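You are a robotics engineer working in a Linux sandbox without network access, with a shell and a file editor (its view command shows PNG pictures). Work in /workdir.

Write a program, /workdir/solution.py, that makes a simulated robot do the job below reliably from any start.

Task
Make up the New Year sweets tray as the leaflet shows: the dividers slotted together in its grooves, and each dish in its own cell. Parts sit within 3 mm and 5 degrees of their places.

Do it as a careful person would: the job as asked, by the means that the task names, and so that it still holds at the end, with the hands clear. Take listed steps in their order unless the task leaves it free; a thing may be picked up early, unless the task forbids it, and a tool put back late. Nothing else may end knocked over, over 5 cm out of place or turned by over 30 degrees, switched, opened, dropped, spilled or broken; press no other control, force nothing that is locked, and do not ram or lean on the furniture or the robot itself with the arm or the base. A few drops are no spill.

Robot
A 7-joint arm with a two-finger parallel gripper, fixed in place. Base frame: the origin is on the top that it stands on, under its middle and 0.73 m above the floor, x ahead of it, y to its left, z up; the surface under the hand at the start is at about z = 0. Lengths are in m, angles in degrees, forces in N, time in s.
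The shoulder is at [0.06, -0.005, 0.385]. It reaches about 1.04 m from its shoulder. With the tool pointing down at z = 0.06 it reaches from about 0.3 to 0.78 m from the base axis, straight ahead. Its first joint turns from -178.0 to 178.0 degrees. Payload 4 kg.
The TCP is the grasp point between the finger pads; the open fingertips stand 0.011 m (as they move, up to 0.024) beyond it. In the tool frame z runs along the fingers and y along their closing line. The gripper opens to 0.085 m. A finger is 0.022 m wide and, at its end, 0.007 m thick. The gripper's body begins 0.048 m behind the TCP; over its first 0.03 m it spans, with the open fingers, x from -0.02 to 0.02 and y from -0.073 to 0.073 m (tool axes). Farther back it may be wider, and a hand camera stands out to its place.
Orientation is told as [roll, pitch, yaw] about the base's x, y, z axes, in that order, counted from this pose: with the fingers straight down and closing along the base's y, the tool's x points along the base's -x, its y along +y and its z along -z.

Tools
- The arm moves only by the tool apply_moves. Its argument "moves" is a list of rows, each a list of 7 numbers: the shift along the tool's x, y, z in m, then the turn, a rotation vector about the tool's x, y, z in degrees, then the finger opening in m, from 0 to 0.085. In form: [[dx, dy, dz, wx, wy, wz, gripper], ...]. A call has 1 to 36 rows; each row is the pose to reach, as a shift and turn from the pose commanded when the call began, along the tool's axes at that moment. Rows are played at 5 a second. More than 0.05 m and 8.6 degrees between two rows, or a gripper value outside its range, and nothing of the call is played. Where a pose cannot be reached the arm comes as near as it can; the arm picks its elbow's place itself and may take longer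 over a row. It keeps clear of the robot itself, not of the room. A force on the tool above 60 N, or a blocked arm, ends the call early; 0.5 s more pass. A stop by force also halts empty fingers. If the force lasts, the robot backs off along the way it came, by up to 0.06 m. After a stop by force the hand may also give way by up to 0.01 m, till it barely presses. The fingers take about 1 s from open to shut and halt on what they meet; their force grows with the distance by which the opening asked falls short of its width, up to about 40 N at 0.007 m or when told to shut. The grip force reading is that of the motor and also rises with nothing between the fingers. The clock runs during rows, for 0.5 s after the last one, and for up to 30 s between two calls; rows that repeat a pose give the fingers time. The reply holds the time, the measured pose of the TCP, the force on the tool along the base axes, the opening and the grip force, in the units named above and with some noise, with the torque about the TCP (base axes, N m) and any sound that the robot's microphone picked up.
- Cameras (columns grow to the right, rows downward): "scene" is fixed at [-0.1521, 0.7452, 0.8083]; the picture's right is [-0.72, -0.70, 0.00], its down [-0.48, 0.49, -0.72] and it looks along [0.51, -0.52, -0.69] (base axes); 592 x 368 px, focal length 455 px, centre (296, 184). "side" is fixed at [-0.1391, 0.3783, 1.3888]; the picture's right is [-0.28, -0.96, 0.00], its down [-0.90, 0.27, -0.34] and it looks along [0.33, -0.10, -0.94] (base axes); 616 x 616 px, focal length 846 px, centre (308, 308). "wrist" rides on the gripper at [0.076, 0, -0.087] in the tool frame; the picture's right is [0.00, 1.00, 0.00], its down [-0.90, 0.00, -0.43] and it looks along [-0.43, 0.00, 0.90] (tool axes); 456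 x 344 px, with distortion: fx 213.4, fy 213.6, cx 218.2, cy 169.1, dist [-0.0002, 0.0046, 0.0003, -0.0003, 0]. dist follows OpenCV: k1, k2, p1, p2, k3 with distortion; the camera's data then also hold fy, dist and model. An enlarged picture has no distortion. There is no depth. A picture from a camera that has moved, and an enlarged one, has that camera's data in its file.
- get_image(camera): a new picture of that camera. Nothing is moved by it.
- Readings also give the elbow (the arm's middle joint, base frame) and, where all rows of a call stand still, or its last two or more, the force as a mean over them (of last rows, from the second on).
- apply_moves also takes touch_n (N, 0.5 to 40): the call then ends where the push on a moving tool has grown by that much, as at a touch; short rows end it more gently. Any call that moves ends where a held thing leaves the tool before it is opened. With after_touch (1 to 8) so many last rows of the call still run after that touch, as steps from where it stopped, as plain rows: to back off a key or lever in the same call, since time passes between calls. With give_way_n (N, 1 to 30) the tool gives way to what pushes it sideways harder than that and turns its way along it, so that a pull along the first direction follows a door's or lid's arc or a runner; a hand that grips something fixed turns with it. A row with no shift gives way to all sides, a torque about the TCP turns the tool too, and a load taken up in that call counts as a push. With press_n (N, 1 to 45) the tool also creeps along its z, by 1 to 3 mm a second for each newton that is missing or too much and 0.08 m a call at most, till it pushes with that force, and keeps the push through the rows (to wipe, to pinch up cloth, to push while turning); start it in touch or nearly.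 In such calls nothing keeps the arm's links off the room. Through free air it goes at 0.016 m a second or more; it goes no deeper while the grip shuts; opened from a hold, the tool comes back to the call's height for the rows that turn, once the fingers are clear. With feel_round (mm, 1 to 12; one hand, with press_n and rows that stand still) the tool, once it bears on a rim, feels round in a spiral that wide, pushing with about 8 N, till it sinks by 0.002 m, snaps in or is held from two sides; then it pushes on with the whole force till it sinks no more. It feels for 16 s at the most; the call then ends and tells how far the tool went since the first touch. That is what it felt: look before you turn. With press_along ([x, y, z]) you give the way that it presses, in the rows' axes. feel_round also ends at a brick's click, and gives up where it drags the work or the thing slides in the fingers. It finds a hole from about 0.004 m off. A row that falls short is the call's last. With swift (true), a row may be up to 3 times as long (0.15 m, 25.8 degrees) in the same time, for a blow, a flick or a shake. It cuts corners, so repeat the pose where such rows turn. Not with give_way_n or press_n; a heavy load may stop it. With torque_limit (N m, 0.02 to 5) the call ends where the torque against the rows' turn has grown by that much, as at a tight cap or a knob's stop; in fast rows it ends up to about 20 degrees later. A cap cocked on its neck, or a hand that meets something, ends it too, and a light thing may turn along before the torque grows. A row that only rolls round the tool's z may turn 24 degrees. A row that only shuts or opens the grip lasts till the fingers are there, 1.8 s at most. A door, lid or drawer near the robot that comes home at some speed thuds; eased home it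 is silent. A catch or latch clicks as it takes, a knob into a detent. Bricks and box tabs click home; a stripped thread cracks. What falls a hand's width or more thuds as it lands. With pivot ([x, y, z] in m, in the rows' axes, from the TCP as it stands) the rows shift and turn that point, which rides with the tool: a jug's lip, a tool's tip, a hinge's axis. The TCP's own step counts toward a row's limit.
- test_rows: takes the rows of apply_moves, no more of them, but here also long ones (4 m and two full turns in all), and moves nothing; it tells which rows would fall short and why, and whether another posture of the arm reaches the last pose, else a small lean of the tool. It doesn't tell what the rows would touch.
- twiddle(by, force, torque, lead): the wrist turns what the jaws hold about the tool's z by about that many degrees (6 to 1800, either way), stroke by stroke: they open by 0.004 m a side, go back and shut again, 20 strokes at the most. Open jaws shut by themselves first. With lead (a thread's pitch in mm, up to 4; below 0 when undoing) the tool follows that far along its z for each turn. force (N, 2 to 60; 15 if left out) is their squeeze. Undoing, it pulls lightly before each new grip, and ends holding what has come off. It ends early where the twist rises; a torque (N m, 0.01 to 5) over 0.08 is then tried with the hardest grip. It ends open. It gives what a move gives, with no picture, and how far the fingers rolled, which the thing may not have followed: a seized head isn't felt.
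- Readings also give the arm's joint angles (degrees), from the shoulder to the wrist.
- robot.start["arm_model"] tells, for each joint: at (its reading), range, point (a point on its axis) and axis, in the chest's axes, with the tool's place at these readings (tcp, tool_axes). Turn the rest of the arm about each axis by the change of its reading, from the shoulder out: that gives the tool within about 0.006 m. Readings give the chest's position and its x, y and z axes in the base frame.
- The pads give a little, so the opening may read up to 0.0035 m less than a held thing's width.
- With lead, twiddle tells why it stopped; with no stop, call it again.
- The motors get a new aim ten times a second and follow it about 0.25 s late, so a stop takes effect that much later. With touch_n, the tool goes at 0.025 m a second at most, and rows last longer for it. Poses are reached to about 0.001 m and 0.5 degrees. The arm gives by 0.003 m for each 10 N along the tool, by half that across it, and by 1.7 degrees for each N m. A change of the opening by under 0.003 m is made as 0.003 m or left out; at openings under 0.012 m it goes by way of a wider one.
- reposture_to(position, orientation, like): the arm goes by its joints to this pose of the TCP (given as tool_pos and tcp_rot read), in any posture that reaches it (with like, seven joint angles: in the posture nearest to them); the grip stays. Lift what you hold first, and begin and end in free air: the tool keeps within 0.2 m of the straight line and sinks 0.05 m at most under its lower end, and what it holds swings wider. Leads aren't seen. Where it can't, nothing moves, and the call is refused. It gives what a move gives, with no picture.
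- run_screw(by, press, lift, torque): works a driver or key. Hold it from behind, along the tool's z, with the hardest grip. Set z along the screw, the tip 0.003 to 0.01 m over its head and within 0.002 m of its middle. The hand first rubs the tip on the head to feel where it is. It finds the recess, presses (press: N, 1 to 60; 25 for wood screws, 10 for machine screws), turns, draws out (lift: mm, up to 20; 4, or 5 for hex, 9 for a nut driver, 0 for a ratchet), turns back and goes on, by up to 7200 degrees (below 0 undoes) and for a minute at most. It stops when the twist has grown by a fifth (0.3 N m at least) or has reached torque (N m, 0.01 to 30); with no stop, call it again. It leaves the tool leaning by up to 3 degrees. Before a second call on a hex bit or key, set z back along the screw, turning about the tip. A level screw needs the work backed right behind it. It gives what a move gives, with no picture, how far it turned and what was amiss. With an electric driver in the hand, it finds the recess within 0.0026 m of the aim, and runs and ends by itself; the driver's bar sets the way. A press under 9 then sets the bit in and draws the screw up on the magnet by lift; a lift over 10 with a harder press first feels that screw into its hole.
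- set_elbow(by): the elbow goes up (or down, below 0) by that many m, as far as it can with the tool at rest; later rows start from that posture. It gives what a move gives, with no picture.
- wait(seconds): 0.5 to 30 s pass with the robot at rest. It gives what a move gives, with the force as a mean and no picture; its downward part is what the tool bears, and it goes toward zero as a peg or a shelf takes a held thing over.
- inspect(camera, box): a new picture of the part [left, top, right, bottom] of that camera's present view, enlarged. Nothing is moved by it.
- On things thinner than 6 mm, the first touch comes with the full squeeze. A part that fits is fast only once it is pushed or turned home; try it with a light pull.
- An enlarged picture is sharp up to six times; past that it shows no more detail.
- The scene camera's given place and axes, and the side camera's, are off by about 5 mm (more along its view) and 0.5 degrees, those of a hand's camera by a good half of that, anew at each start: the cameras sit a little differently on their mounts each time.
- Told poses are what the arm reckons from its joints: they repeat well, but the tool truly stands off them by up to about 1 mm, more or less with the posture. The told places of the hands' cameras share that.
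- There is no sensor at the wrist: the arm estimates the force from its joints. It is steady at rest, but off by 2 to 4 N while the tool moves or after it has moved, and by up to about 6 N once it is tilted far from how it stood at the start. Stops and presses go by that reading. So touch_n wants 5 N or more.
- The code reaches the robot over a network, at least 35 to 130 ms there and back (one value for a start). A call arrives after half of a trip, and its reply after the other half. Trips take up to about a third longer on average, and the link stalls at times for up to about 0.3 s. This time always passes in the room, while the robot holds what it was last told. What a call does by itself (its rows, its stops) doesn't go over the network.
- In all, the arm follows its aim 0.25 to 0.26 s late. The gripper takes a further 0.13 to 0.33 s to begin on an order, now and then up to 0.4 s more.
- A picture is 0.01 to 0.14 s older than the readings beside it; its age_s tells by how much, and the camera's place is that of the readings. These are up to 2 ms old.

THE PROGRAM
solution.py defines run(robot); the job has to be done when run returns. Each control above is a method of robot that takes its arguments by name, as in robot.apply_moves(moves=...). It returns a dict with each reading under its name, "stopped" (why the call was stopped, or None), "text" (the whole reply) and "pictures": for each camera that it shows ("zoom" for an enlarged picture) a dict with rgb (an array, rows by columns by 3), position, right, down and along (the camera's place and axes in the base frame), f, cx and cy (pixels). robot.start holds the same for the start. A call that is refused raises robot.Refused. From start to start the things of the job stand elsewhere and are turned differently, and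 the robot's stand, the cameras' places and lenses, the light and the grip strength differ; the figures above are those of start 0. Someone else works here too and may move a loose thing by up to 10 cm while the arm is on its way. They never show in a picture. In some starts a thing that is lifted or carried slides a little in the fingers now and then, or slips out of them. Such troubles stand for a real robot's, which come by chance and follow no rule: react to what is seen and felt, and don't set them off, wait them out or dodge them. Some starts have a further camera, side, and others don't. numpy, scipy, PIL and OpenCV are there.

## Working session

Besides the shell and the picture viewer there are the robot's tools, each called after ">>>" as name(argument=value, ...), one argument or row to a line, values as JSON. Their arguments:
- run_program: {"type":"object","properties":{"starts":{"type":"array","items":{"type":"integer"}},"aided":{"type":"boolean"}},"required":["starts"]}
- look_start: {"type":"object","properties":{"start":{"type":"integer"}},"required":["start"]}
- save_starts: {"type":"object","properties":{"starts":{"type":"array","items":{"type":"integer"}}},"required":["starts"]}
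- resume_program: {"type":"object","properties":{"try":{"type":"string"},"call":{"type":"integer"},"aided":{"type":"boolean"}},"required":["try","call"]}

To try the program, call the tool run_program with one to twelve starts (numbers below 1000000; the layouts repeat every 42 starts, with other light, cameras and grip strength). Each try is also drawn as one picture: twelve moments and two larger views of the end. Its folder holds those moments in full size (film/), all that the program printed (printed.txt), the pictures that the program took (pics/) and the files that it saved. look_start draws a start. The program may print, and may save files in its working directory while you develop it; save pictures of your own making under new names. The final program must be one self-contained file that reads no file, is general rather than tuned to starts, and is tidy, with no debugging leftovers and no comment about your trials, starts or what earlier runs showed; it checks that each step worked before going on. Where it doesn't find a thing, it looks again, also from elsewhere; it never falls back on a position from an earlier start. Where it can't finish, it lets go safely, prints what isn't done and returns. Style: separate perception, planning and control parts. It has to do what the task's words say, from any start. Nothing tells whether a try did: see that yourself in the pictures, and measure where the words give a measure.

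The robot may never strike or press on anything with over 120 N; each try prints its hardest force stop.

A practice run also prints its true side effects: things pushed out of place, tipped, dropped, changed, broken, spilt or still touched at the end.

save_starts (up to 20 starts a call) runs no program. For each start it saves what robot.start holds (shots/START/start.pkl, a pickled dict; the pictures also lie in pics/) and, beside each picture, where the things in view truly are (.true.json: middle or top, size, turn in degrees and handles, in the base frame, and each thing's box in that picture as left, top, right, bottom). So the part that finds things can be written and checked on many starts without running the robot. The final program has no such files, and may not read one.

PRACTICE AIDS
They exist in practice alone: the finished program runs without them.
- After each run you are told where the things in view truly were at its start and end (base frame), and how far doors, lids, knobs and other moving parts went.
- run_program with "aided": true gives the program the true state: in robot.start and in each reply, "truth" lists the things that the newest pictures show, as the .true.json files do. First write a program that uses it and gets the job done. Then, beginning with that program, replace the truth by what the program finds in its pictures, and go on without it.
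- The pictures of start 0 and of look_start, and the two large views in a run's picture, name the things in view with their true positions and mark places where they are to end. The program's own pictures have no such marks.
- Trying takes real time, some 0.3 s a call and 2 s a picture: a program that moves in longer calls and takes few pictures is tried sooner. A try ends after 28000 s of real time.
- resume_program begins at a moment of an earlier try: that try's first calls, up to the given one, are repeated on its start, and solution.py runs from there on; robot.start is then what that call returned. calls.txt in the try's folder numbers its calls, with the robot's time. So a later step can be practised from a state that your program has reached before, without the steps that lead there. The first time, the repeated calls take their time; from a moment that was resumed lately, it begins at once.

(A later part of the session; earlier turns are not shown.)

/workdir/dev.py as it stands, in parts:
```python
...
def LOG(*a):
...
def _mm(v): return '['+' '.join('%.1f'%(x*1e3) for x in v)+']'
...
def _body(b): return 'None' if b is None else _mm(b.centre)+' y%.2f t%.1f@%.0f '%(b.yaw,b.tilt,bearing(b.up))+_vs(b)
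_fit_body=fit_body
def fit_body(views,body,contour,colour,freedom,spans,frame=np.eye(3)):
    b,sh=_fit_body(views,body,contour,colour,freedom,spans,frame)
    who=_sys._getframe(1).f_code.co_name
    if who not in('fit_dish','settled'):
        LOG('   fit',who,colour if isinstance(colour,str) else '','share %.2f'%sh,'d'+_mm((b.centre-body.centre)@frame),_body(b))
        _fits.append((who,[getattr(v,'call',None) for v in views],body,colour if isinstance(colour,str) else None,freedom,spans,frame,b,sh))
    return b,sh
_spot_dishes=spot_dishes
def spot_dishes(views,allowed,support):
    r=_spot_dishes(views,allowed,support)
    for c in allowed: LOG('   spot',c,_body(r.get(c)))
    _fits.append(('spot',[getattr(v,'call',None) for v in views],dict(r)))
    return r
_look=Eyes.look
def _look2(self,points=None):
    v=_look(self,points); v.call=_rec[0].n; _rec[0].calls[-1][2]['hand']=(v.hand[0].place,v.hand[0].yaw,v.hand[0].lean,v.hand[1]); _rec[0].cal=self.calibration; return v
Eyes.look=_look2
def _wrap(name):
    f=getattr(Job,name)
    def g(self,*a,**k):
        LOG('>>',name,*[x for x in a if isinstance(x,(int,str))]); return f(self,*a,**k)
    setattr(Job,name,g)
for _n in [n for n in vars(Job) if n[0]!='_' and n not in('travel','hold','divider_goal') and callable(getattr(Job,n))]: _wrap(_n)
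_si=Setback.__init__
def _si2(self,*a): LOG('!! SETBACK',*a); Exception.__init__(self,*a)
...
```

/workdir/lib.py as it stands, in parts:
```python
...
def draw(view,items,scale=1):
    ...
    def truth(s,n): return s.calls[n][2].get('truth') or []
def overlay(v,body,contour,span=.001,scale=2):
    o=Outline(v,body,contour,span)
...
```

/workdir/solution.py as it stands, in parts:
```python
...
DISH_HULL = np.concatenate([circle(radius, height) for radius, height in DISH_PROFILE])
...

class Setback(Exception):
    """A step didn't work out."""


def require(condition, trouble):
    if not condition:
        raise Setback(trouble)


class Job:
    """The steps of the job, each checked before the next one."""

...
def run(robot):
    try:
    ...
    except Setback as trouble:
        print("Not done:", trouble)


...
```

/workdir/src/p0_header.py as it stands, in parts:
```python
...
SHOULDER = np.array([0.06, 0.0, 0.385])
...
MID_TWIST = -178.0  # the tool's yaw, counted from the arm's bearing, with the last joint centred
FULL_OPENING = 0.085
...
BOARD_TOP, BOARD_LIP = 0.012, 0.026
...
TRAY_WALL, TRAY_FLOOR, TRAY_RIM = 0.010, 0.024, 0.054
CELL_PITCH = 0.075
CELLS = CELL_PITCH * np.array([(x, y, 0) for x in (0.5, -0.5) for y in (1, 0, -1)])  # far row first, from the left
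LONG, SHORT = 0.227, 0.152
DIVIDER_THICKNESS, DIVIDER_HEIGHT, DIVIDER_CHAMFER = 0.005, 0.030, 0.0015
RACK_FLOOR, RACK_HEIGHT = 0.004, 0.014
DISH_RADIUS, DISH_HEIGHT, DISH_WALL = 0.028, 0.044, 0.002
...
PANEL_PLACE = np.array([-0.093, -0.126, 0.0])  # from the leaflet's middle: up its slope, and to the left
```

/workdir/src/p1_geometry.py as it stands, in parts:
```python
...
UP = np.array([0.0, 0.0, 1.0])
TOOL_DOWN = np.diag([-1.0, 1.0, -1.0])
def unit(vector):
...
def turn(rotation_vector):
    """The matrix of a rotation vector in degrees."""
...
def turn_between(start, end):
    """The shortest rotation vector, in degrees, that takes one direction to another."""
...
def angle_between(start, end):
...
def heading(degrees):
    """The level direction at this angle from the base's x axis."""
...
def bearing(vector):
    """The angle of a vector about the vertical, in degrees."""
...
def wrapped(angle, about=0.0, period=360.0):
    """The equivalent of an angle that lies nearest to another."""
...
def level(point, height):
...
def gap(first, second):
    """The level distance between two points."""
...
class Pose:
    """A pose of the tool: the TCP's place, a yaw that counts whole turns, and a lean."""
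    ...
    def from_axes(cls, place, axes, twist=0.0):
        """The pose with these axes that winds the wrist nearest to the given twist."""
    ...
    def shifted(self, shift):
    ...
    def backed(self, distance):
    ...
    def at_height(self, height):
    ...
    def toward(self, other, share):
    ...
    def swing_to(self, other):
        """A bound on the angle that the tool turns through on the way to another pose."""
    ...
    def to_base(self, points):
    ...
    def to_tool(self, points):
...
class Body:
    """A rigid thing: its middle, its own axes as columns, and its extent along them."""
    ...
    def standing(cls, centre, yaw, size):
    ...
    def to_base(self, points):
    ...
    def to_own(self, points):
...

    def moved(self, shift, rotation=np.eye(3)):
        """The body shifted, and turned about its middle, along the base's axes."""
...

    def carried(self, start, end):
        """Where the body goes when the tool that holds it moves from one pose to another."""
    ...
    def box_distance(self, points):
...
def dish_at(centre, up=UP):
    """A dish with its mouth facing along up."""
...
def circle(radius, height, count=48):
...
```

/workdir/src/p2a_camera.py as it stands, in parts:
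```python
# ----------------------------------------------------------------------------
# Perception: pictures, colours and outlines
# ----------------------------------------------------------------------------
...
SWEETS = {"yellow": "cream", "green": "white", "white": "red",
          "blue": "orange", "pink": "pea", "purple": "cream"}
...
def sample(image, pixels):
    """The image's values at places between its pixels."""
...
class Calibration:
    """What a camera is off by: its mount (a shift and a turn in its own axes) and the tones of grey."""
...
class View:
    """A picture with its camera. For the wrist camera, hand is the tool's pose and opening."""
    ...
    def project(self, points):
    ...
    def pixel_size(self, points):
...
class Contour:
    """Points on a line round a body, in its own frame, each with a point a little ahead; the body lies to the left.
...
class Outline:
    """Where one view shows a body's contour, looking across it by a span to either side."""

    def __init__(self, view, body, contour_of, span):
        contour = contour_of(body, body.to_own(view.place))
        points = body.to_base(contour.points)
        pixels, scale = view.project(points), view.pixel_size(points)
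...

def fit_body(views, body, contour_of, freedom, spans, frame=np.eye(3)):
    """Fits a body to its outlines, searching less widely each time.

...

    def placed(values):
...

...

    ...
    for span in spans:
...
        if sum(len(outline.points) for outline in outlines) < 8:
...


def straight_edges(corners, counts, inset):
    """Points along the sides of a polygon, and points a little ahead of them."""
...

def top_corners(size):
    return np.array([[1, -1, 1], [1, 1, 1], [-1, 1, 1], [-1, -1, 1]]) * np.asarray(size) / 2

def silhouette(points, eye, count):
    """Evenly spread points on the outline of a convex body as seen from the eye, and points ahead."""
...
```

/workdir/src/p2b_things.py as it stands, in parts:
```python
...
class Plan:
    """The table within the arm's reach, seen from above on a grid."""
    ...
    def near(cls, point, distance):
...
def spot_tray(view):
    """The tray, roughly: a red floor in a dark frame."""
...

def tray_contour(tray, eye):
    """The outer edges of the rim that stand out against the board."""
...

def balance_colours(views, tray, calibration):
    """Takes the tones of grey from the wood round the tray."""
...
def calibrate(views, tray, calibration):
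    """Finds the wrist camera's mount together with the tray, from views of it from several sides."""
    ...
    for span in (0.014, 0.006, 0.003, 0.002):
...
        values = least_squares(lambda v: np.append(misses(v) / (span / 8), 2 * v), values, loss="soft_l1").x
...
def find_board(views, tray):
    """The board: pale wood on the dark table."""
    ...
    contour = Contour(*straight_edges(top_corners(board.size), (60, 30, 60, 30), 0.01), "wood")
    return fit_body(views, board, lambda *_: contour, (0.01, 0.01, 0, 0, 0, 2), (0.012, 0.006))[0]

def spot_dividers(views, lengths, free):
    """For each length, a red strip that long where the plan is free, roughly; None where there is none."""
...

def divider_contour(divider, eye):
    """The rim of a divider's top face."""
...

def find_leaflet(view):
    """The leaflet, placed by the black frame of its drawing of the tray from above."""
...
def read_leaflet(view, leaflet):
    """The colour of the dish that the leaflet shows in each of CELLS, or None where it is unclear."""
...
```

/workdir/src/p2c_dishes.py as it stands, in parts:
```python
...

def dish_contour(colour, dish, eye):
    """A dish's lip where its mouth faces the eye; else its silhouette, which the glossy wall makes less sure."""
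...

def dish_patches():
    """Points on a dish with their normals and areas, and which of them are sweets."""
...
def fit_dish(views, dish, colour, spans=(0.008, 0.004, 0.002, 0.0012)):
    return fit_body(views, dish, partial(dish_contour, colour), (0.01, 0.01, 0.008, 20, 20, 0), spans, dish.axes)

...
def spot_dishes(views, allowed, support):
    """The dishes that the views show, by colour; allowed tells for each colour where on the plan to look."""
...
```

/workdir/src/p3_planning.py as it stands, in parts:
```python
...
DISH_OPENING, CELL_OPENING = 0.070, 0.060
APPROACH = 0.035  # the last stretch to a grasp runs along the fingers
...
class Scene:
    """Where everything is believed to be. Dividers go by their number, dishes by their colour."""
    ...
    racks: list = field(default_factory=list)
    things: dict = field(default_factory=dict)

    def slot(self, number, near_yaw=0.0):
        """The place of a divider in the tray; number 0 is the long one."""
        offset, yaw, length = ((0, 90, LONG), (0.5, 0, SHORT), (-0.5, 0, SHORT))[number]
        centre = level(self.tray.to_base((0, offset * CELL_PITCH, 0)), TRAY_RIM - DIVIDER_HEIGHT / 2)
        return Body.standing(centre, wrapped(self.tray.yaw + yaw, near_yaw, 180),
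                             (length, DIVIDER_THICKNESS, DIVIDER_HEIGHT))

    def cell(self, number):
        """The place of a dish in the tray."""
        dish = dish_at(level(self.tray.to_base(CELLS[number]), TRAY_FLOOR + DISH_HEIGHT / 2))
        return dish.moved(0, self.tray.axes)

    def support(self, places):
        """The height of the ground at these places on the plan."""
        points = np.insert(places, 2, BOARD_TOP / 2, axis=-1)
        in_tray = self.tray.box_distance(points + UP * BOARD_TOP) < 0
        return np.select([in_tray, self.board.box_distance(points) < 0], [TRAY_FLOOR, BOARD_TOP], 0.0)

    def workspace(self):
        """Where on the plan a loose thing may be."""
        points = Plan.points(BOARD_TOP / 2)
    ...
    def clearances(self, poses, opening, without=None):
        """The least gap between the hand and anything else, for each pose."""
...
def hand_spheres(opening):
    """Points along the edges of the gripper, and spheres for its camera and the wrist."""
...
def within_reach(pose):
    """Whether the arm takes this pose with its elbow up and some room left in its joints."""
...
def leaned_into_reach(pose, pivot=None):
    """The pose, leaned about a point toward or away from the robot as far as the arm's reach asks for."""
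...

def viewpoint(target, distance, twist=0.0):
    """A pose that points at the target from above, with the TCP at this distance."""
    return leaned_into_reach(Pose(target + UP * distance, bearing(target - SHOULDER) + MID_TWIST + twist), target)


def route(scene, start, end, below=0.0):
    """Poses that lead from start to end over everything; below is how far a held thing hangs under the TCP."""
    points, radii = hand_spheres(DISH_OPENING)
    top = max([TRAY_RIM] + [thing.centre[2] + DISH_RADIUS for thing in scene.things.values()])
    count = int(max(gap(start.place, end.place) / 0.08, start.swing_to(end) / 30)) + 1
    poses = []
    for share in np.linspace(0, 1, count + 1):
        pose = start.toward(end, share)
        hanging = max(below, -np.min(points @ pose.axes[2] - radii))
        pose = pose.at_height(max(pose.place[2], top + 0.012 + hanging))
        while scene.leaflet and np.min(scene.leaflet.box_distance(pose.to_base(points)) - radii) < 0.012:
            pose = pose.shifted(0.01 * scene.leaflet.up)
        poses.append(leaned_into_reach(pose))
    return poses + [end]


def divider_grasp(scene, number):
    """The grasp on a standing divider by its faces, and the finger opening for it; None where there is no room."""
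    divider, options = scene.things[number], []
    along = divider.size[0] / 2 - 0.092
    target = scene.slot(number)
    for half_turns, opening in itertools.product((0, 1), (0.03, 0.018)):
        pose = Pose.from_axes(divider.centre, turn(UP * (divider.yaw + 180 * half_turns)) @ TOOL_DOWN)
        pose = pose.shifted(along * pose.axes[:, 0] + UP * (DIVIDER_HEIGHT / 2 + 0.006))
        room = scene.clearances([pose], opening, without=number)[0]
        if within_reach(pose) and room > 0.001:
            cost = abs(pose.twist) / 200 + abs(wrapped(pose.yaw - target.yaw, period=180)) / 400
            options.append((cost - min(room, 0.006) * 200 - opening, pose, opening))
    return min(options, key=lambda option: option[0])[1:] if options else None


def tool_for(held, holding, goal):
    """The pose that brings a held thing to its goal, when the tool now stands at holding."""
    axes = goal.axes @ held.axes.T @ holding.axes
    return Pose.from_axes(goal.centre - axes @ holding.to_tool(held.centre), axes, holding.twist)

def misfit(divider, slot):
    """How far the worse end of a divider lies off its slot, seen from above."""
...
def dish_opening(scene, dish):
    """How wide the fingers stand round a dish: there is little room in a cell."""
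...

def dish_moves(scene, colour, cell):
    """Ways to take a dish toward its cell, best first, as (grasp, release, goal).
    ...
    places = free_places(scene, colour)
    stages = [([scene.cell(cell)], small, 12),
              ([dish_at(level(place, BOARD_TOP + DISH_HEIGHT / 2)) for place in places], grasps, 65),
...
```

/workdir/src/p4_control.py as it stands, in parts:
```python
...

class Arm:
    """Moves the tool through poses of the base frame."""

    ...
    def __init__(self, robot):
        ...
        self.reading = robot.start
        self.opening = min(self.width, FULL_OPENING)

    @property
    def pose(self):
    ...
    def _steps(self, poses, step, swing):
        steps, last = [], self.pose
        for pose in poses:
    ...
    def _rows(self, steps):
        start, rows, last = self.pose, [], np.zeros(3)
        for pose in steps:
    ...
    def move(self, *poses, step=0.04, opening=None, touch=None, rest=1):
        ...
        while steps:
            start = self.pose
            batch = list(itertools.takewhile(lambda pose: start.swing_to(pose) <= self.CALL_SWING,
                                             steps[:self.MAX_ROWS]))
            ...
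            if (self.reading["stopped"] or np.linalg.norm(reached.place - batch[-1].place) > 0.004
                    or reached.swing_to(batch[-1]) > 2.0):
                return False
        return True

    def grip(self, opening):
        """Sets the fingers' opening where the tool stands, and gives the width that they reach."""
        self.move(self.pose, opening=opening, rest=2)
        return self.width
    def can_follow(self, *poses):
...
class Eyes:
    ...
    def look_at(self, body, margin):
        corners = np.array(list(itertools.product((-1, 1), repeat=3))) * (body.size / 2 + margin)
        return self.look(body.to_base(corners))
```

```bash
cd /workdir && cat > t9b.py <<'EOF'
src=open('t9.py').read().split('\n',1)
exec(src[0])
def ca(colour,dish,eye): return Contour(*silhouette(DISH_HULL, eye, 72), colour)
def cb(colour,dish,eye):
    p,a=silhouette(DISH_HULL, eye, 72)
    if unit(eye)[2] > np.cos(np.radians(35)):
        m=p[:,2]>.0219; p,a=p[m],a[m]
    return Contour(p,a,colour)
for dish_contour in (ca,cb):
    print(dish_contour.__name__); exec(src[1])
EOF
python3 t9b.py
```

```text
ca
0 yel [1 0 4] t30/18 | gre [-5 -5 -6] t21/0 | whi [ 1 -1  0] t0/0 | blu [2 0 0] t0/0 | pin [2 0 0] t0/0 | pur [0 1 3] t10/0 4.9s
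2 yel NONE | gre [-1  0  0] t0/0 | whi NONE | blu [0 1 0] t0/0 | pin [ 2 -5 -7] t21/0 | pur [-1  3  0] t0/0 5.4s
7 yel [3 1 0] t0/0 | gre [  8  -8 -10] t25/0 | whi [ 1 -1  0] t0/0 | blu [1 0 6] t13/0 | pin [ 5 -4 -6] t18/0 | pur [ 2  5 -2] t10/0 5.6s
23 yel [1 1 0] t0/0 | gre [1 0 0] t0/0 | whi [ 1 -1  0] t0/0 | blu [2 0 0] t0/0 | pin [ 2 -1  0] t0/0 | pur [ 2 -1  0] t0/0 5.6s
33 yel [0 1 0] t0/0 | gre [-5 19 32] t88/89 | whi [-1 -1  0] t0/0 | blu [ 4  1 -2] t12/0 | pin [ 0 -1  0] t0/0 | pur [1 0 0] t0/0 5.0s
35 yel [2 1 0] t0/0 | gre [ 1 -2  1] t22/22 | whi [ 1 -1  0] t0/0 | blu [1 0 4] t11/0 | pin [ 3 -1 -4] t10/0 | pur [2 0 0] t0/0 4.7s
cb
0 yel [1 0 4] t30/18 | gre [-4 -8  2] t28/0 | whi [ 1 -1  0] t0/0 | blu [2 0 0] t0/0 | pin [ 9 -3 -4] t30/0 | pur [ 2 -3  8] t3/0 5.0s
2 yel NONE | gre [-1  0  0] t0/0 | whi NONE | blu [0 0 0] t0/0 | pin [ 2 -2 -8] t8/0 | pur [-1  0  0] t0/0 5.2s
7 yel [ 8 -2 -1] t21/0 | gre [ 5 -8  5] t31/0 | whi [0 1 6] t10/0 | blu [ 0 -4  9] t2/0 | pin [-3  3  5] t14/0 | pur [1 3 0] t0/0 4.8s
23 yel [0 7 0] t28/0 | gre [-1  4  8] t5/0 | whi [ 1 -1  0] t0/0 | blu [2 0 0] t0/0 | pin [ 2 -4  0] t12/0 | pur [ 2 -3  2] t10/0 4.9s
33 yel [1 1 0] t0/0 | gre [-5 19 32] t88/89 | whi [-1 -1  0] t0/0 | blu [0 1 0] t0/0 | pin [ 1 -2  0] t0/0 | pur [ 2 -3  0] t13/0 5.4s
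35 yel [1 1 0] t0/0 | gre [ 1 -2  1] t22/22 | whi [ 1 -1  0] t0/0 | blu [ 1 -5  7] t2/0 | pin [ 5 -1 -5] t15/0 | pur [2 0 0] t0/0 4.9s
```

```bash
cd /workdir && python3 - <<'EOF'
p='src/p2a_camera.py'; s=open(p).read()
s=s.replace('''    def __init__(self, view, body, contour_of, span):
        contour = contour_of(body, body.to_own(view.place))
''','''    def __init__(self, view, body, contour, span):
''')
s=s.replace('''def fit_body(views, body, contour_of, freedom''','''def outlines_of(views, body, contours_of, span):
    return [Outline(view, body, contour, span) for view in views for contour in contours_of(body, view)
            if len(contour.points)]


def fit_body(views, body, contours_of, freedom''')
s=s.replace("outlines = [Outline(view, placed(values), contour_of, span) for view in views]","outlines = outlines_of(views, placed(values), contours_of, span)")
s=s.replace('''def top_corners(size):''','''def facing_away(points, ahead, eye):
    """Those points of a top face's edges whose side faces are turned away from the eye."""
    hidden = np.sum((eye - points) * np.cross(unit(ahead - points), UP), axis=1) < -0.004
    return points[hidden], ahead[hidden]


def top_corners(size):''')
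open(p,'w').write(s)

p='src/p2b_things.py'; s=open(p).read()
a=s.index('def tray_contour'); b=s.index('def balance_colours')
s=s[:a]+'''def tray_contours(tray, view):
    """The outer edges of the rim that stand out against the board."""
    rim = straight_edges(top_corners(tray.size), (40, 28, 40, 28), 0.006)
    return [Contour(*facing_away(*rim, tray.to_own(view.place)), "black")]


def fit_tray(views, tray, spans=(0.004, 0.002)):
    return fit_body(views, tray, tray_contours, (spans[0], spans[0], 0, 0, 0, 2), spans)


'''+s[b:]
s=s.replace("outlines = [Outline(view, placed(values), tray_contour, span) for view in views]","outlines = outlines_of(views, placed(values), tray_contours, span)")
s=s.replace("lambda *_: contour,","lambda *_: [contour],")
a=s.index('def divider_contour'); b=s.index('def find_leaflet')
s=s[:a]+'''def divider_contours(divider, view):
    """The top of a divider as a band, and those of its ends that stand out against the ground."""
    length, width, height = divider.size
    middle = np.linspace((0.005 - length / 2, 0, height / 2), (length / 2 - 0.005, 0, height / 2), 80)
    ends = straight_edges(top_corners(divider.size - (DIVIDER_CHAMFER, 0, 0)), (6, 0, 6, 0), 0.002)
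    return [Contour(middle, middle + (0.001, 0, 0), "red", width),
            Contour(*facing_away(*ends, divider.to_own(view.place)), "red")]


def top_break(divider):
    """How far from a divider's middle its top first breaks off: at the long one's notch, at a short one's end."""
    return (CELL_PITCH - GROOVE_WIDTH if divider.size[0] == LONG else divider.size[0]) / 2 - DIVIDER_CHAMFER


def find_top_break(view, divider):
    """How far along the divider's x axis its top breaks off from where it should; None where that isn't seen."""
    way = np.sign(divider.to_own(view.place)[0])
    offsets = np.arange(-0.012, 0.012, 0.0001)
    strip = [[(way * (top_break(divider) + offset), side, DIVIDER_HEIGHT / 2) for side in (-0.001, 0, 0.001)]
             for offset in offsets]
    rgb = sample(view.rgb, view.project(divider.to_base(strip))).mean(axis=1)
    change = np.linalg.norm(ndimage.gaussian_filter1d(np.log(rgb + 20), 2.5, axis=0, order=1), axis=1)
    peaks = np.flatnonzero((change == ndimage.maximum_filter1d(change, 9)) & (change > max(0.015, 0.25 * change.max())))
    return way * offsets[peaks[0]] if len(peaks) else None


'''+s[b:]
open(p,'w').write(s)

p='src/p2c_dishes.py'; s=open(p).read()
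a=s.index('def dish_contour'); b=s.index('def dish_patches')
s=s[:a]+'''def dish_contours(colour, dish, view):
    """A dish's lip where the view shows it well; else its silhouette, which the glossy wall makes less sure."""
    eye = dish.to_own(view.place)
    if angle_between(unit(eye - UP * DISH_HEIGHT / 2), UP) < 60 and view.pixel_size(dish.centre) < 0.4 * DISH_WALL:
        lip = circle(DISH_RADIUS - DISH_WALL / 2, DISH_HEIGHT / 2, 72)
        return [Contour(lip, lip @ turn(-UP), colour + " lip", DISH_WALL)]
    return [Contour(*silhouette(DISH_HULL, eye, 72), colour)]


'''+s[b:]
s=s.replace("partial(dish_contour,","partial(dish_contours,")
open(p,'w').write(s)

p='src/p0_header.py'; s=open(p).read()
s=s.replace("LONG, SHORT = 0.227, 0.152\n","GROOVE_WIDTH = 0.0062\nLONG, SHORT = 0.227, 0.152\nDIVIDER_LENGTHS = (LONG, SHORT, SHORT)\n")
open(p,'w').write(s)

p='src/p3_planning.py'; s=open(p).read()
s=s.replace('''    things: dict = field(default_factory=dict)
''','''    things: dict = field(default_factory=dict)
    arrangement: list = None  # the dishes' colours, in the order of CELLS
''')
a=s.index('    def slot('); b=s.index('    def support(')
s=s[:a]+'''    def slot(self, number, near_yaw=0.0):
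        """The place of a divider in the tray; number 0 is the long one."""
        offset, yaw = ((0, 90), (0.5, 0), (-0.5, 0))[number]
        centre = level(self.tray.to_base((0, offset * CELL_PITCH, 0)), TRAY_RIM - DIVIDER_HEIGHT / 2)
        return Body.standing(centre, wrapped(self.tray.yaw + yaw, near_yaw, 180),
                             (DIVIDER_LENGTHS[number], DIVIDER_THICKNESS, DIVIDER_HEIGHT))

    def cell(self, colour):
        """The place of a dish in the tray."""
        centre = self.tray.to_base(CELLS[self.arrangement.index(colour)])
        return dish_at(level(centre, TRAY_FLOOR + DISH_HEIGHT / 2)).moved(0, self.tray.axes)

    def offset(self, name):
        """How far the worst point along a part's axis is from its place."""
        thing = self.things[name]
        place = self.cell(name) if name in SWEETS else self.slot(name, thing.yaw)
        ends = np.outer((-0.5, 0.5), place.size * (UP if name in SWEETS else (1, 0, 0)))
        return float(np.linalg.norm(thing.to_base(ends) - place.to_base(ends), axis=1).max())

'''+s[b:]
a=s.index('def viewpoint'); b=s.index('def tool_for')
s=s[:a]+'''def viewpoint(target, distance, twist=0.0):
    """A pose that points at the target from above, with the TCP at this distance."""
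    return leaned_into_reach(Pose(target + UP * distance, bearing(target - SHOULDER) + MID_TWIST + twist), target)


def opposite_viewpoints(scene, target, distance):
    """Two poses that put the camera on opposite sides of the target, slantwise to the tray's grid."""
    twist = wrapped(scene.tray.yaw + 45 - bearing(target - SHOULDER) - MID_TWIST, 90, 90)
    return [viewpoint(target, distance, twist), viewpoint(target, distance, twist - 180)]


def route(scene, start, end, cargo=()):
    """Poses that lead from start to end over everything; cargo holds a held thing's corners in the tool frame."""
    points, radii = hand_spheres(DISH_OPENING)
    points, radii = np.vstack([points, *cargo]), np.append(radii, np.zeros(len(cargo)))
    top = max([TRAY_RIM] + [thing.centre[2] + DISH_RADIUS for thing in scene.things.values()])
    count = int(max(gap(start.place, end.place) / 0.08, start.swing_to(end) / 30)) + 1
    poses = []
    for share in np.linspace(0, 1, count + 1):
        pose = start.toward(end, share)
        pose = pose.at_height(max(pose.place[2], top + 0.012 - np.min(points @ pose.axes[2] - radii)))
        while scene.leaflet and np.min(scene.leaflet.box_distance(pose.to_base(points)) - radii) < 0.012:
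            pose = pose.shifted(0.01 * scene.leaflet.up)
        poses.append(leaned_into_reach(pose))
    return poses + [end]


def divider_grasp(scene, number):
    """The grasp on a standing divider by its faces, and the finger opening for it; None where there is no room.

    It is off the middle, so that the fingers miss the crossing and the camera sees where the top breaks off.
    """
    divider, options = scene.things[number], []
    target = scene.slot(number)
    for half_turns, opening in itertools.product((0, 1), (0.03, 0.018)):
        pose = Pose.from_axes(divider.centre, turn(UP * (divider.yaw + 180 * half_turns)) @ TOOL_DOWN)
        pose = pose.shifted((top_break(divider) - 0.058) * pose.axes[:, 0] + UP * (DIVIDER_HEIGHT / 2 + 0.006))
        room = scene.clearances([pose], opening, without=number)[0]
        if within_reach(pose) and room > 0.001:
            cost = abs(pose.twist) / 200 + abs(wrapped(pose.yaw - target.yaw, period=180)) / 400
            options.append((cost - min(room, 0.006) * 200 - opening, pose, opening))
    return min(options, key=lambda option: option[0])[1:] if options else None


'''+s[b:]
s=s.replace("def dish_moves(scene, colour, cell):","def dish_moves(scene, colour):").replace("[scene.cell(cell)]","[scene.cell(colour)]")
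open(p,'w').write(s)

p='src/p1_geometry.py'; s=open(p).read()
s=s.replace('''    def moved(self, shift''','''    def corners(self, margin=0.0):
        return self.to_base(np.array(list(itertools.product((-1, 1), repeat=3))) * (self.size / 2 + margin))

    def moved(self, shift''')
open(p,'w').write(s)

p='src/p4_control.py'; s=open(p).read()
s=s.replace('''class Arm:
    """Moves''','''class Setback(Exception):
    """A step didn't work out."""


def require(condition, trouble):
    if not condition:
        raise Setback(trouble)


class Arm:
    """Moves''')
s=s.replace('''        self.opening = min(self.width, FULL_OPENING)
''','''        self.opening = min(self.width, FULL_OPENING)
        self.aim = self.pose  # the pose last commanded, as well as it is known
''')
s=s.replace("steps, last = [], self.pose","steps, last = [], self.aim")
s=s.replace("start, rows, last = self.pose, [], np.zeros(3)","start, rows, last = self.aim, [], np.zeros(3)")
s=s.replace('''            start = self.pose
            batch = list(itertools.takewhile(lambda pose: start.swing_to(pose) <= self.CALL_SWING,''','''            batch = list(itertools.takewhile(lambda pose: self.aim.swing_to(pose) <= self.CALL_SWING,''')
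s=s.replace('''                    or reached.swing_to(batch[-1]) > 2.0):
                return False
''','''                    or reached.swing_to(batch[-1]) > 2.0):
                self.aim = reached
                return False
            self.aim = batch[-1].toward(reached, 0.3)
''')
s=s.replace("self.move(self.pose, opening=opening, rest=2)","self.move(self.aim, opening=opening, rest=2)")
s=s.replace('''        corners = np.array(list(itertools.product((-1, 1), repeat=3))) * (body.size / 2 + margin)
        return self.look(body.to_base(corners))
''','''        return self.look(body.corners(margin))


class Hand:
    """Takes, carries and sets down parts, and keeps track of the one that it holds."""

    def __init__(self, arm, scene):
        self.arm, self.scene = arm, scene
        self.name = None  # of the held part
        self.load = self.grasp = self.width = None

    @property
    def held(self):
        """The part in the fingers, as it stands now."""
        body, pose = self.load
        return body.carried(pose, self.arm.pose)

    @held.setter
    def held(self, body):
        self.load = (body, self.arm.pose)

    def move(self, *poses, **options):
        """Moves as the arm does, and makes sure that the held part is still there."""
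        reached = self.arm.move(*poses, **options)
        if self.name is not None and self.arm.width < self.width - 0.003:
            self.scene.things[self.name], self.name = self.held, None
            raise Setback("it slipped out of the fingers")
        return reached

    def travel(self, pose, opening=None):
        cargo = () if self.name is None else self.arm.pose.to_tool(self.held.corners())
        require(self.move(*route(self.scene, self.arm.aim, pose, cargo), opening=opening), "the way was blocked")

    def take(self, name, grasp, thickness):
        """Goes the last stretch to a grasp, shuts the fingers on the part, and lifts it."""
        require(self.move(grasp, step=0.005, touch=10), "the fingers met something on their way to it")
        self.width = self.arm.grip(thickness - 0.01)
        require(abs(self.width - thickness) < 0.0035, "the fingers didn't get hold of it")
        self.name, self.held, self.grasp = name, self.scene.things.pop(name), self.arm.pose
        require(self.move(leaned_into_reach(grasp.shifted(UP * 0.05)), step=0.015), "it didn't come up")

    def let_go(self, opening):
        """Opens the fingers and draws them back."""
        self.scene.things[self.name], self.name = self.held, None
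        self.arm.grip(opening)
        self.arm.move(self.arm.aim.backed(APPROACH), step=0.01)

    def put_back(self):
        """Sets the held part down where it was taken from."""
        self.travel(self.grasp.shifted(UP * 0.05))
        self.move(self.grasp, step=0.004, touch=7)
        self.let_go(self.width + 0.008)
''')
open(p,'w').write(s)
EOF
cat > src/p5_job.py <<'EOF'
# ----------------------------------------------------------------------------
# The job
# ----------------------------------------------------------------------------

class Scout:
    """Carries the camera about and keeps the scene up to date."""

    def __init__(self, hand, eyes, fixed_pictures):
        self.hand, self.eyes, self.scene = hand, eyes, hand.scene
        self.fixed_views = [View(picture, Calibration()) for picture in fixed_pictures]
        self.surveys = 0

    def view_from(self, pose):
        self.hand.travel(pose, opening=FULL_OPENING)
        return self.eyes.look()

    def tray_guesses(self):
        yield from (spot_tray(view) for view in self.fixed_views)
        for angle in (30, 60, 0, -30):
            yield spot_tray(self.view_from(viewpoint(0.45 * heading(angle), 0.3)))

    def find_tray(self):
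        """Finds the tray and, by views of it from four sides, how the wrist camera sits and sees."""
        calibration = self.eyes.calibration
        for tray in filter(None, self.tray_guesses()):
            views = [self.view_from(viewpoint(tray.centre, 0.19, twist)) for twist in (130, 45, -45, -130)]
            balance_colours(views, tray, calibration)
            self.scene.tray = calibrate(views, spot_tray(views[0]) or tray, calibration)
            if self.scene.tray:
                return
        raise Setback("the tray wasn't found")

    def study_leaflet(self):
        """Finds the leaflet behind the tray and reads which dish goes where."""
        scene = self.scene
        for across in (-0.1, -0.2, 0.0, -0.3, 0.1):
            pose = Pose(level(scene.tray.to_base((0.085, across, 0)), 0.22), scene.tray.yaw, -25 * scene.tray.axes[:, 1])
            leaflet = find_leaflet(self.view_from(Pose.from_axes(pose.place, pose.axes, 30)))
            if leaflet:
                close = self.eyes.look(leaflet.to_base(PANEL_PLACE + circle(0.09, 0)))
                scene.leaflet = find_leaflet(close) or leaflet
                scene.arrangement = read_leaflet(close, scene.leaflet)
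                if scene.arrangement:
                    return
        raise Setback("the leaflet couldn't be read")

    def survey(self):
        """Looks over the whole board, each time from another side, for the parts that aren't in their places."""
        scene, views = self.scene, []
        outward, swing = ((0.05, 0), (0.0, 70), (0.1, -70))[self.surveys % 3]
        self.surveys += 1
        for across in (0.42, 0.2, -0.05, -0.3):
            pose = viewpoint(level(scene.tray.to_base((outward, across, 0)), BOARD_TOP), 0.25)
            views.append(self.view_from(Pose(pose.place, scene.tray.yaw - 180 + swing, pose.lean)))
        scene.board = scene.board or find_board(views, scene.tray)
        require(scene.board, "the board wasn't found")
        loose = [name for name in (*range(3), *SWEETS) if name not in scene.things or scene.offset(name) > 0.005]
        numbers = [name for name in loose if name not in SWEETS]
        free = scene.workspace() & (scene.tray.box_distance(Plan.points(TRAY_FLOOR)) > 0.015)
        dividers = spot_dividers(views, [DIVIDER_LENGTHS[number] for number in numbers], free)
        scene.things.update({number: divider for number, divider in zip(numbers, dividers) if divider})
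        scene.racks = scene.racks or [rack_under(divider) for divider in dividers if divider]
        scene.things.update(spot_dishes(views, {colour: scene.workspace() for colour in SWEETS}, scene.support))

    def locate(self, *names):
        """Measures parts afresh from two sides, and with them the tray. Gives the names of those that it saw."""
        scene = self.scene
        middle = np.mean([scene.things[name].centre for name in names], axis=0)
        poses = opposite_viewpoints(scene, middle, 0.11 if names[0] in SWEETS else 0.15)
        wide, close = [], {name: [] for name in names}
        for pose in sorted(poses, key=self.hand.arm.pose.swing_to):
            wide.append(self.view_from(pose))
            for name in names:
                close[name].append(self.eyes.look_at(scene.things[name], 0.012))
        if gap(middle, scene.tray.centre) < 0.12:
            self.check_tray(wide)
        found = {}
        for name in names:
            thing = scene.things[name]
            if name in SWEETS:
                found.update(spot_dishes(close[name], {name: Plan.near(thing.centre, 0.03)}, scene.support))
            else:
                divider, share = fit_body(close[name], thing, divider_contours, (0.006, 0.006, 0.003, 0, 3, 3),
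                                          (0.008, 0.003, 0.0015), thing.axes)
                found.update({name: divider} if share > 0.6 else {})
        scene.things.update(found)
        return list(found)

    def check_tray(self, views):
        tray, share = fit_tray(views, self.scene.tray)
        require(share > 0.5, "the tray isn't where it was")
        self.scene.tray = tray


class DividerFitter:
    """Takes a divider from its rack and slides it into its grooves."""

    def __init__(self, hand, eyes, scout):
        self.hand, self.eyes, self.scout = hand, eyes, scout
        self.arm, self.scene = hand.arm, hand.scene

    def move(self, number):
        self.pick(number)
        self.hand.travel(self.goal(number).at_height(0.16))
        self.scout.check_tray([self.eyes.look()])
        for _ in range(5):
            self.measure_held()
            if self.insert(number):
                self.hand.let_go(0.016)
                return
            self.set_level(number)
        raise Setback("it didn't go into its grooves")

    def pick(self, number):
        choice = divider_grasp(self.scene, number)
        require(choice, "there is no room to take it")
        grasp, opening = choice
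        self.hand.travel(grasp.backed(APPROACH), opening=opening)
        divider = self.scene.things[number]
        seen, share = fit_body([self.eyes.look()], divider, divider_contours, (0, 0.003, 0, 0, 0, 2),
                               (0.004, 0.002), divider.axes)
        require(share > 0.5, "it isn't where it was")
        self.scene.things[number] = seen
        self.hand.take(number, grasp.shifted(seen.centre - divider.centre), DIVIDER_THICKNESS)

    def measure_held(self):
        """Finds how the divider sits in the fingers."""
        held = self.hand.held
        view = self.eyes.look(self.arm.pose.to_base([(0.02, 0, 0.006), (0.09, 0, 0.006)]))
        held, share = fit_body([view], held, divider_contours, (0, 0.002, 0, 0, 0, 1), (0.003, 0.001), held.axes)
        slide = find_top_break(view, held)
        require(share > 0.4 and slide is not None, "it can't be made out in the fingers")
        self.hand.held = held.moved(slide * held.axes[:, 0])

    def goal(self, number):
        held = self.hand.held
        return tool_for(held, self.arm.pose, self.scene.slot(number, held.yaw))

    def insert(self, number):
        """Lines the divider up just over the rim and lowers it. Tells whether it went down to the floor."""
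        hand, arm = self.hand, self.arm
        for _ in range(4):
            hand.move(self.goal(number).shifted(UP * 0.046), step=0.015)
            hand.move(self.goal(number).shifted(UP * 0.033), step=0.005, touch=7)
            if misfit(hand.held, self.scene.slot(number, hand.held.yaw)) < 0.0005:
                break
        height = self.goal(number).place[2]
        hand.move(arm.aim.at_height(height - 0.002), step=0.003, touch=7)
        if 0.001 < arm.pose.place[2] - height < 0.01:
            hand.move(arm.aim.at_height(height - 0.003), step=0.002, touch=12)
        return arm.pose.place[2] - height < 0.002

    def set_level(self, number):
        """Presses the divider on the rim beside its grooves, which sets it level in the fingers and tells its height."""
        hand, arm = self.hand, self.arm
        aside = self.goal(number).shifted(0.012 * self.scene.slot(number).axes[:, 1])
        hand.move(arm.aim.at_height(aside.place[2] + 0.06), aside.shifted(UP * 0.06), step=0.01)
        require(not hand.move(aside.shifted(UP * 0.018), step=0.003, touch=9), "it didn't meet the rim")
        held = hand.held
        hand.held = Body.standing(level(held.centre, TRAY_RIM + DIVIDER_HEIGHT / 2), held.yaw, held.size)
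        hand.move(aside.shifted(UP * 0.055), step=0.01)


class DishSetter:
    """Takes a dish toward its cell."""

    def __init__(self, hand, eyes, scout):
        self.hand, self.eyes, self.scout = hand, eyes, scout
        self.arm, self.scene = hand.arm, hand.scene

    def move(self, colour):
        grasp, release, goal = self.choose_move(colour)
        self.pick(colour, grasp)
        self.hand.travel(release.shifted(UP * 0.055))
        self.measure_held(colour)
        self.set_down(release, goal)

    def choose_move(self, colour):
        for grasp, release, goal in dish_moves(self.scene, colour):
            if self.arm.can_follow(*route(self.scene, self.arm.aim, grasp.backed(APPROACH)), grasp,
                                   *route(self.scene, grasp, release)):
                return grasp, release, goal
        raise Setback("there is no way to take it")

    def pick(self, colour, grasp):
        dish = self.scene.things[colour]
        self.hand.travel(grasp.backed(APPROACH), opening=dish_opening(self.scene, dish))
        seen, share = fit_body([self.eyes.look_at(dish, 0.008)], dish, partial(dish_contours, colour),
                               (0.005, 0.005, 0, 0, 0, 0), (0.004, 0.002, 0.001))
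        require(share > 0.4, "it isn't where it was")
        self.scene.things[colour] = seen
        self.hand.take(colour, grasp.shifted(seen.centre - dish.centre), 2 * DISH_RADIUS)

    def measure_held(self, colour):
        """Finds how the dish sits in the fingers."""
        held, pose = self.hand.held, self.arm.pose
        held = held.moved(-pose.to_tool(held.centre)[1] * pose.axes[:, 1])
        seen, share = fit_body([self.eyes.look_at(held, 0.012)], held, partial(dish_contours, colour),
                               (0.005, 0.001, 0.005, 0, 8, 0), (0.008, 0.004, 0.002, 0.001), pose.axes)
        self.hand.held = seen if share > 0.6 else held

    def set_down(self, release, goal):
        hand = self.hand
        planned = hand.held.carried(self.arm.pose, release)
        upright = Body(goal.centre, turn(turn_between(planned.up, goal.up)) @ planned.axes, goal.size)
        release = leaned_into_reach(tool_for(planned, release, upright), goal.centre)
        hand.move(release.shifted(UP * 0.04), step=0.01)
        hand.move(release.shifted(UP * -0.0015), step=0.003, touch=7)
        require(self.arm.pose.place[2] < release.place[2] + 0.008, "it caught on something")
        hand.let_go(dish_opening(self.scene, goal))


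class Job:
    """Places the parts one by one, each checked before the next."""

    ATTEMPTS = 8

    def __init__(self, robot):
        self.scene = Scene()
        self.arm = Arm(robot)
        self.hand, eyes = Hand(self.arm, self.scene), Eyes(robot, self.arm)
        pictures = robot.start["pictures"]
        self.scout = Scout(self.hand, eyes, [pictures[name] for name in ("scene", "side") if name in pictures])
        self.fitter, self.setter = (worker(self.hand, eyes, self.scout) for worker in (DividerFitter, DishSetter))

    def place(self, name):
        """Works on a part until it is seen in its place."""
        for _ in range(self.ATTEMPTS):
            try:
                if name not in self.scene.things or not self.scout.locate(name):
                    self.scene.things.pop(name, None)
                    self.scout.survey()
                elif self.scene.offset(name) < (0.002 if name in SWEETS else 0.003):
                    return
                else:
                    (self.setter if name in SWEETS else self.fitter).move(name)
            except Setback:
                self.recover()
        raise Setback(f"{name} isn't in its place")

    def recover(self):
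        """Gets the hand empty and clear."""
        if self.hand.name is not None:
            self.hand.put_back()
        else:
            self.arm.move(self.arm.aim.backed(APPROACH), step=0.01)

    def work(self):
        self.scout.find_tray()
        self.scout.study_leaflet()
        self.scout.survey()
        parts = [*range(3), *self.scene.arrangement]
        for name in parts:
            self.place(name)
        self.scout.locate(*parts)


def run(robot):
    try:
        Job(robot).work()
    except Setback as trouble:
        print("Not done:", trouble)
EOF
python3 - <<'EOF'
p='/workdir/src/p2b_things.py'; s=open(p).read()
s=s.replace('''def divider_contours(''','''def rack_under(divider):
    return Body.standing(level(divider.centre, BOARD_TOP + RACK_HEIGHT / 2), divider.yaw,
                         (0.75 * divider.size[0], 0.05, RACK_HEIGHT))


def divider_contours(''')
open(p,'w').write(s)
p='/workdir/dev.py'; s=open(p).read()
a=s.index('_fit_body=fit_body'); b=s.index('_spot_dishes=spot')
s=s[:a]+'''_fit_body=fit_body
def fit_body(views,body,contour,freedom,spans,frame=np.eye(3)):
    b,sh=_fit_body(views,body,contour,freedom,spans,frame)
    who=_sys._getframe(1).f_code.co_name; colour=contour.args[0] if hasattr(contour,'args') else contour.__name__
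    if who not in('fit_dish','settled'):
        LOG('   fit',who,colour,'share %.2f'%sh,'d'+_mm((b.centre-body.centre)@frame),_body(b))
        _fits.append((who,[getattr(v,'call',None) for v in views],body,colour,freedom,spans,frame,b,sh))
    return b,sh
def _logged(name,owner=None,fmt=lambda r:r):
    f=getattr(owner,name) if owner else globals()[name]
    def g(*a,**k):
        r=f(*a,**k); LOG('   '+name,*[x for x in a if isinstance(x,(int,str))],fmt(r)); return r
    setattr(owner,name,g) if owner else globals().__setitem__(name,g)
_mm1=lambda r:'None' if r is None else '%.2f'%(r*1e3)
_logged('misfit',fmt=_mm1); _logged('find_top_break',fmt=_mm1); _logged('read_leaflet'); _logged('calibrate',fmt=_body); _logged('spot_dividers',fmt=lambda r:[_body(b) for b in r])
_off=Scene.offset
def _off2(s,n):
    r=_off(s,n)
    if _sys._getframe(1).f_code.co_name!='<listcomp>': LOG('   offset',n,_mm1(r))
    return r
Scene.offset=_off2
'''+s[b:]
a=s.index('def _wrap(name)'); b=s.index('_si=Setback')
s=s[:a]+'''def _wrap(C,name):
    f=getattr(C,name)
    def g(self,*a,**k):
        LOG('>>',name,*[x for x in a if isinstance(x,(int,str))]); return f(self,*a,**k)
    setattr(C,name,g)
for _C in (Job,Scout,DividerFitter,DishSetter):
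    for _n in [n for n in vars(_C) if n[0]!='_' and n not in('view_from','goal','tray_guesses') and callable(getattr(_C,n))]: _wrap(_C,_n)
for _n in ('take','let_go','put_back'): _wrap(Hand,_n)
'''+s[b:]
open(p,'w').write(s)
p='/workdir/lib.py'; s=open(p).read()
a=s.index('def overlay')
s=s[:a]+'''def overlay(v,body,contours,span=.001,scale=2):
    it=[]
    for c in contours(body,v):
        if len(c.points): it+=[(v.project(body.to_base(c.points)),(255,0,0)),(Outline(v,body,c,span).edges,(0,255,0))]
    return draw(v,it,scale)
'''
open(p,'w').write(s)
EOF
for f in src/p*.py; do python3 - "$f" <<'EOF'
import sys
p=sys.argv[1]; s=open(p).read().rstrip('\n')+'\n'
if 'p5' not in p: s+='\n\n'
open(p,'w').write(s)
EOF
done; ./build.sh && python3 t9.py && python3 -m pyflakes solution.py 2>&1 | head
```

```text
1570 solution.py
0 yel [1 0 4] t30/18 | gre [-5 -5 -6] t21/0 | whi [ 1 -1  0] t0/0 | blu [2 0 0] t0/0 | pin [2 0 0] t0/0 | pur [0 1 3] t10/0 4.9s
2 yel NONE | gre [-1  0  0] t0/0 | whi NONE | blu [0 1 0] t0/0 | pin [ 2 -5 -7] t21/0 | pur [-1  3  0] t0/0 5.0s
7 yel [3 1 0] t0/0 | gre [  8  -8 -10] t25/0 | whi [ 1 -1  0] t0/0 | blu [1 0 6] t13/0 | pin [ 5 -4 -6] t18/0 | pur [ 2  5 -2] t10/0 6.6s
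23 yel [1 1 0] t0/0 | gre [1 0 0] t0/0 | whi [ 1 -1  0] t0/0 | blu [2 0 0] t0/0 | pin [ 2 -1  0] t0/0 | pur [ 2 -1  0] t0/0 5.7s
33 yel [0 1 0] t0/0 | gre [-5 19 32] t88/89 | whi [-1 -1  0] t0/0 | blu [ 4  1 -2] t12/0 | pin [ 0 -1  0] t0/0 | pur [1 0 0] t0/0 3.7s
35 yel [2 1 0] t0/0 | gre [ 1 -2  1] t22/22 | whi [ 1 -1  0] t0/0 | blu [1 0 4] t11/0 | pin [ 3 -1 -4] t10/0 | pur [2 0 0] t0/0 3.9s
python3.13: No module named pyflakes
```

>>> run_program(
  starts=[4,33],
  aided=true,
)

```text
start 4: the program ran to its end; ended at 711 s after 423 calls; force stops 0; side effects: none; picture: runs/017_start4/film.png
truly, at the start (base frame, m): long divider middle [0.44, 0.245, 0.031], turned -90.0 degrees; short divider middle [0.37, 0.025, 0.031], turned 0.0 degrees; short divider middle [0.37, -0.035, 0.031], turned 0.0 degrees; yellow sweets dish middle [0.43, 0.53, 0.034], turned -90.0 degrees; green sweets dish middle [0.42, -0.181, 0.034], turned -17.0 degrees; white sweets dish middle [0.34, 0.44, 0.034], turned -90.0 degrees; blue sweets dish middle [0.349, 0.729, 0.027], turned 4.0 degrees; pink sweets dish middle [0.43, 0.44, 0.034], turned -90.0 degrees; purple sweets dish middle [0.312, 0.586, 0.034], turned 167.0 degrees; sweets tray leaflet middle [0.59, 0.245, 0.133], turned -90.0 degrees; lacquer sweets tray middle [0.313, 0.245, 0.033], turned -90.0 degrees; sweets board middle [0.325, 0.245, 0.013], turned -90.0 degrees
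truly, at the end (base frame, m): long divider middle [0.313, 0.245, 0.039], turned -90.0 degrees; short divider middle [0.313, 0.282, 0.039], turned 0.0 degrees; short divider middle [0.313, 0.207, 0.039], turned 0.0 degrees; yellow sweets dish middle [0.352, 0.32, 0.046], turned -124.0 degrees; green sweets dish middle [0.35, 0.245, 0.046], turned 43.0 degrees; white sweets dish middle [0.351, 0.17, 0.046], turned -90.0 degrees; blue sweets dish middle [0.276, 0.319, 0.046], turned 38.0 degrees; pink sweets dish middle [0.276, 0.245, 0.046], turned -90.0 degrees; purple sweets dish middle [0.276, 0.171, 0.046], turned 152.0 degrees; lacquer sweets tray middle [0.313, 0.245, 0.033], turned -90.0 degrees; sweets board middle [0.325, 0.245, 0.013], turned -90.0 degrees; sweets tray leaflet middle [0.59, 0.245, 0.133], turned -90.0 degrees

start 33: the program ran to its end; ended at 625 s after 389 calls; force stops 0; side effects: none; picture: runs/017_start33/film.png
truly, at the start (base frame, m): long divider middle [0.44, 0.295, 0.031], turned -90.0 degrees; short divider middle [0.37, 0.075, 0.031], turned 0.0 degrees; short divider middle [0.37, 0.015, 0.031], turned 0.0 degrees; yellow sweets dish middle [0.328, 0.685, 0.034], turned -127.0 degrees; green sweets dish middle [0.442, -0.19, 0.027], turned 3.0 degrees; white sweets dish middle [0.314, 0.497, 0.034], turned -74.0 degrees; blue sweets dish middle [0.43, 0.607, 0.034], turned 114.0 degrees; pink sweets dish middle [0.43, 0.49, 0.034], turned -90.0 degrees; purple sweets dish middle [0.341, 0.604, 0.034], turned -179.0 degrees; sweets tray leaflet middle [0.59, 0.295, 0.133], turned -90.0 degrees; lacquer sweets tray middle [0.313, 0.295, 0.033], turned -90.0 degrees; sweets board middle [0.325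, 0.295, 0.013], turned -90.0 degrees
truly, at the end (base frame, m): long divider middle [0.313, 0.295, 0.039], turned -90.0 degrees; short divider middle [0.313, 0.258, 0.039], turned 0.0 degrees; short divider middle [0.313, 0.333, 0.039], turned 0.0 degrees; yellow sweets dish middle [0.35, 0.371, 0.046], turned -142.0 degrees; green sweets dish middle [0.351, 0.294, 0.046], turned 89.0 degrees; white sweets dish middle [0.35, 0.22, 0.046], turned -89.0 degrees; blue sweets dish middle [0.275, 0.371, 0.046], turned 99.0 degrees; pink sweets dish middle [0.276, 0.295, 0.046], turned -90.0 degrees; purple sweets dish middle [0.275, 0.221, 0.046], turned 166.0 degrees; lacquer sweets tray middle [0.313, 0.295, 0.033], turned -90.0 degrees; sweets board middle [0.325, 0.295, 0.013], turned -90.0 degrees; sweets tray leaflet middle [0.59, 0.295, 0.133], turned -90.0 degrees
```

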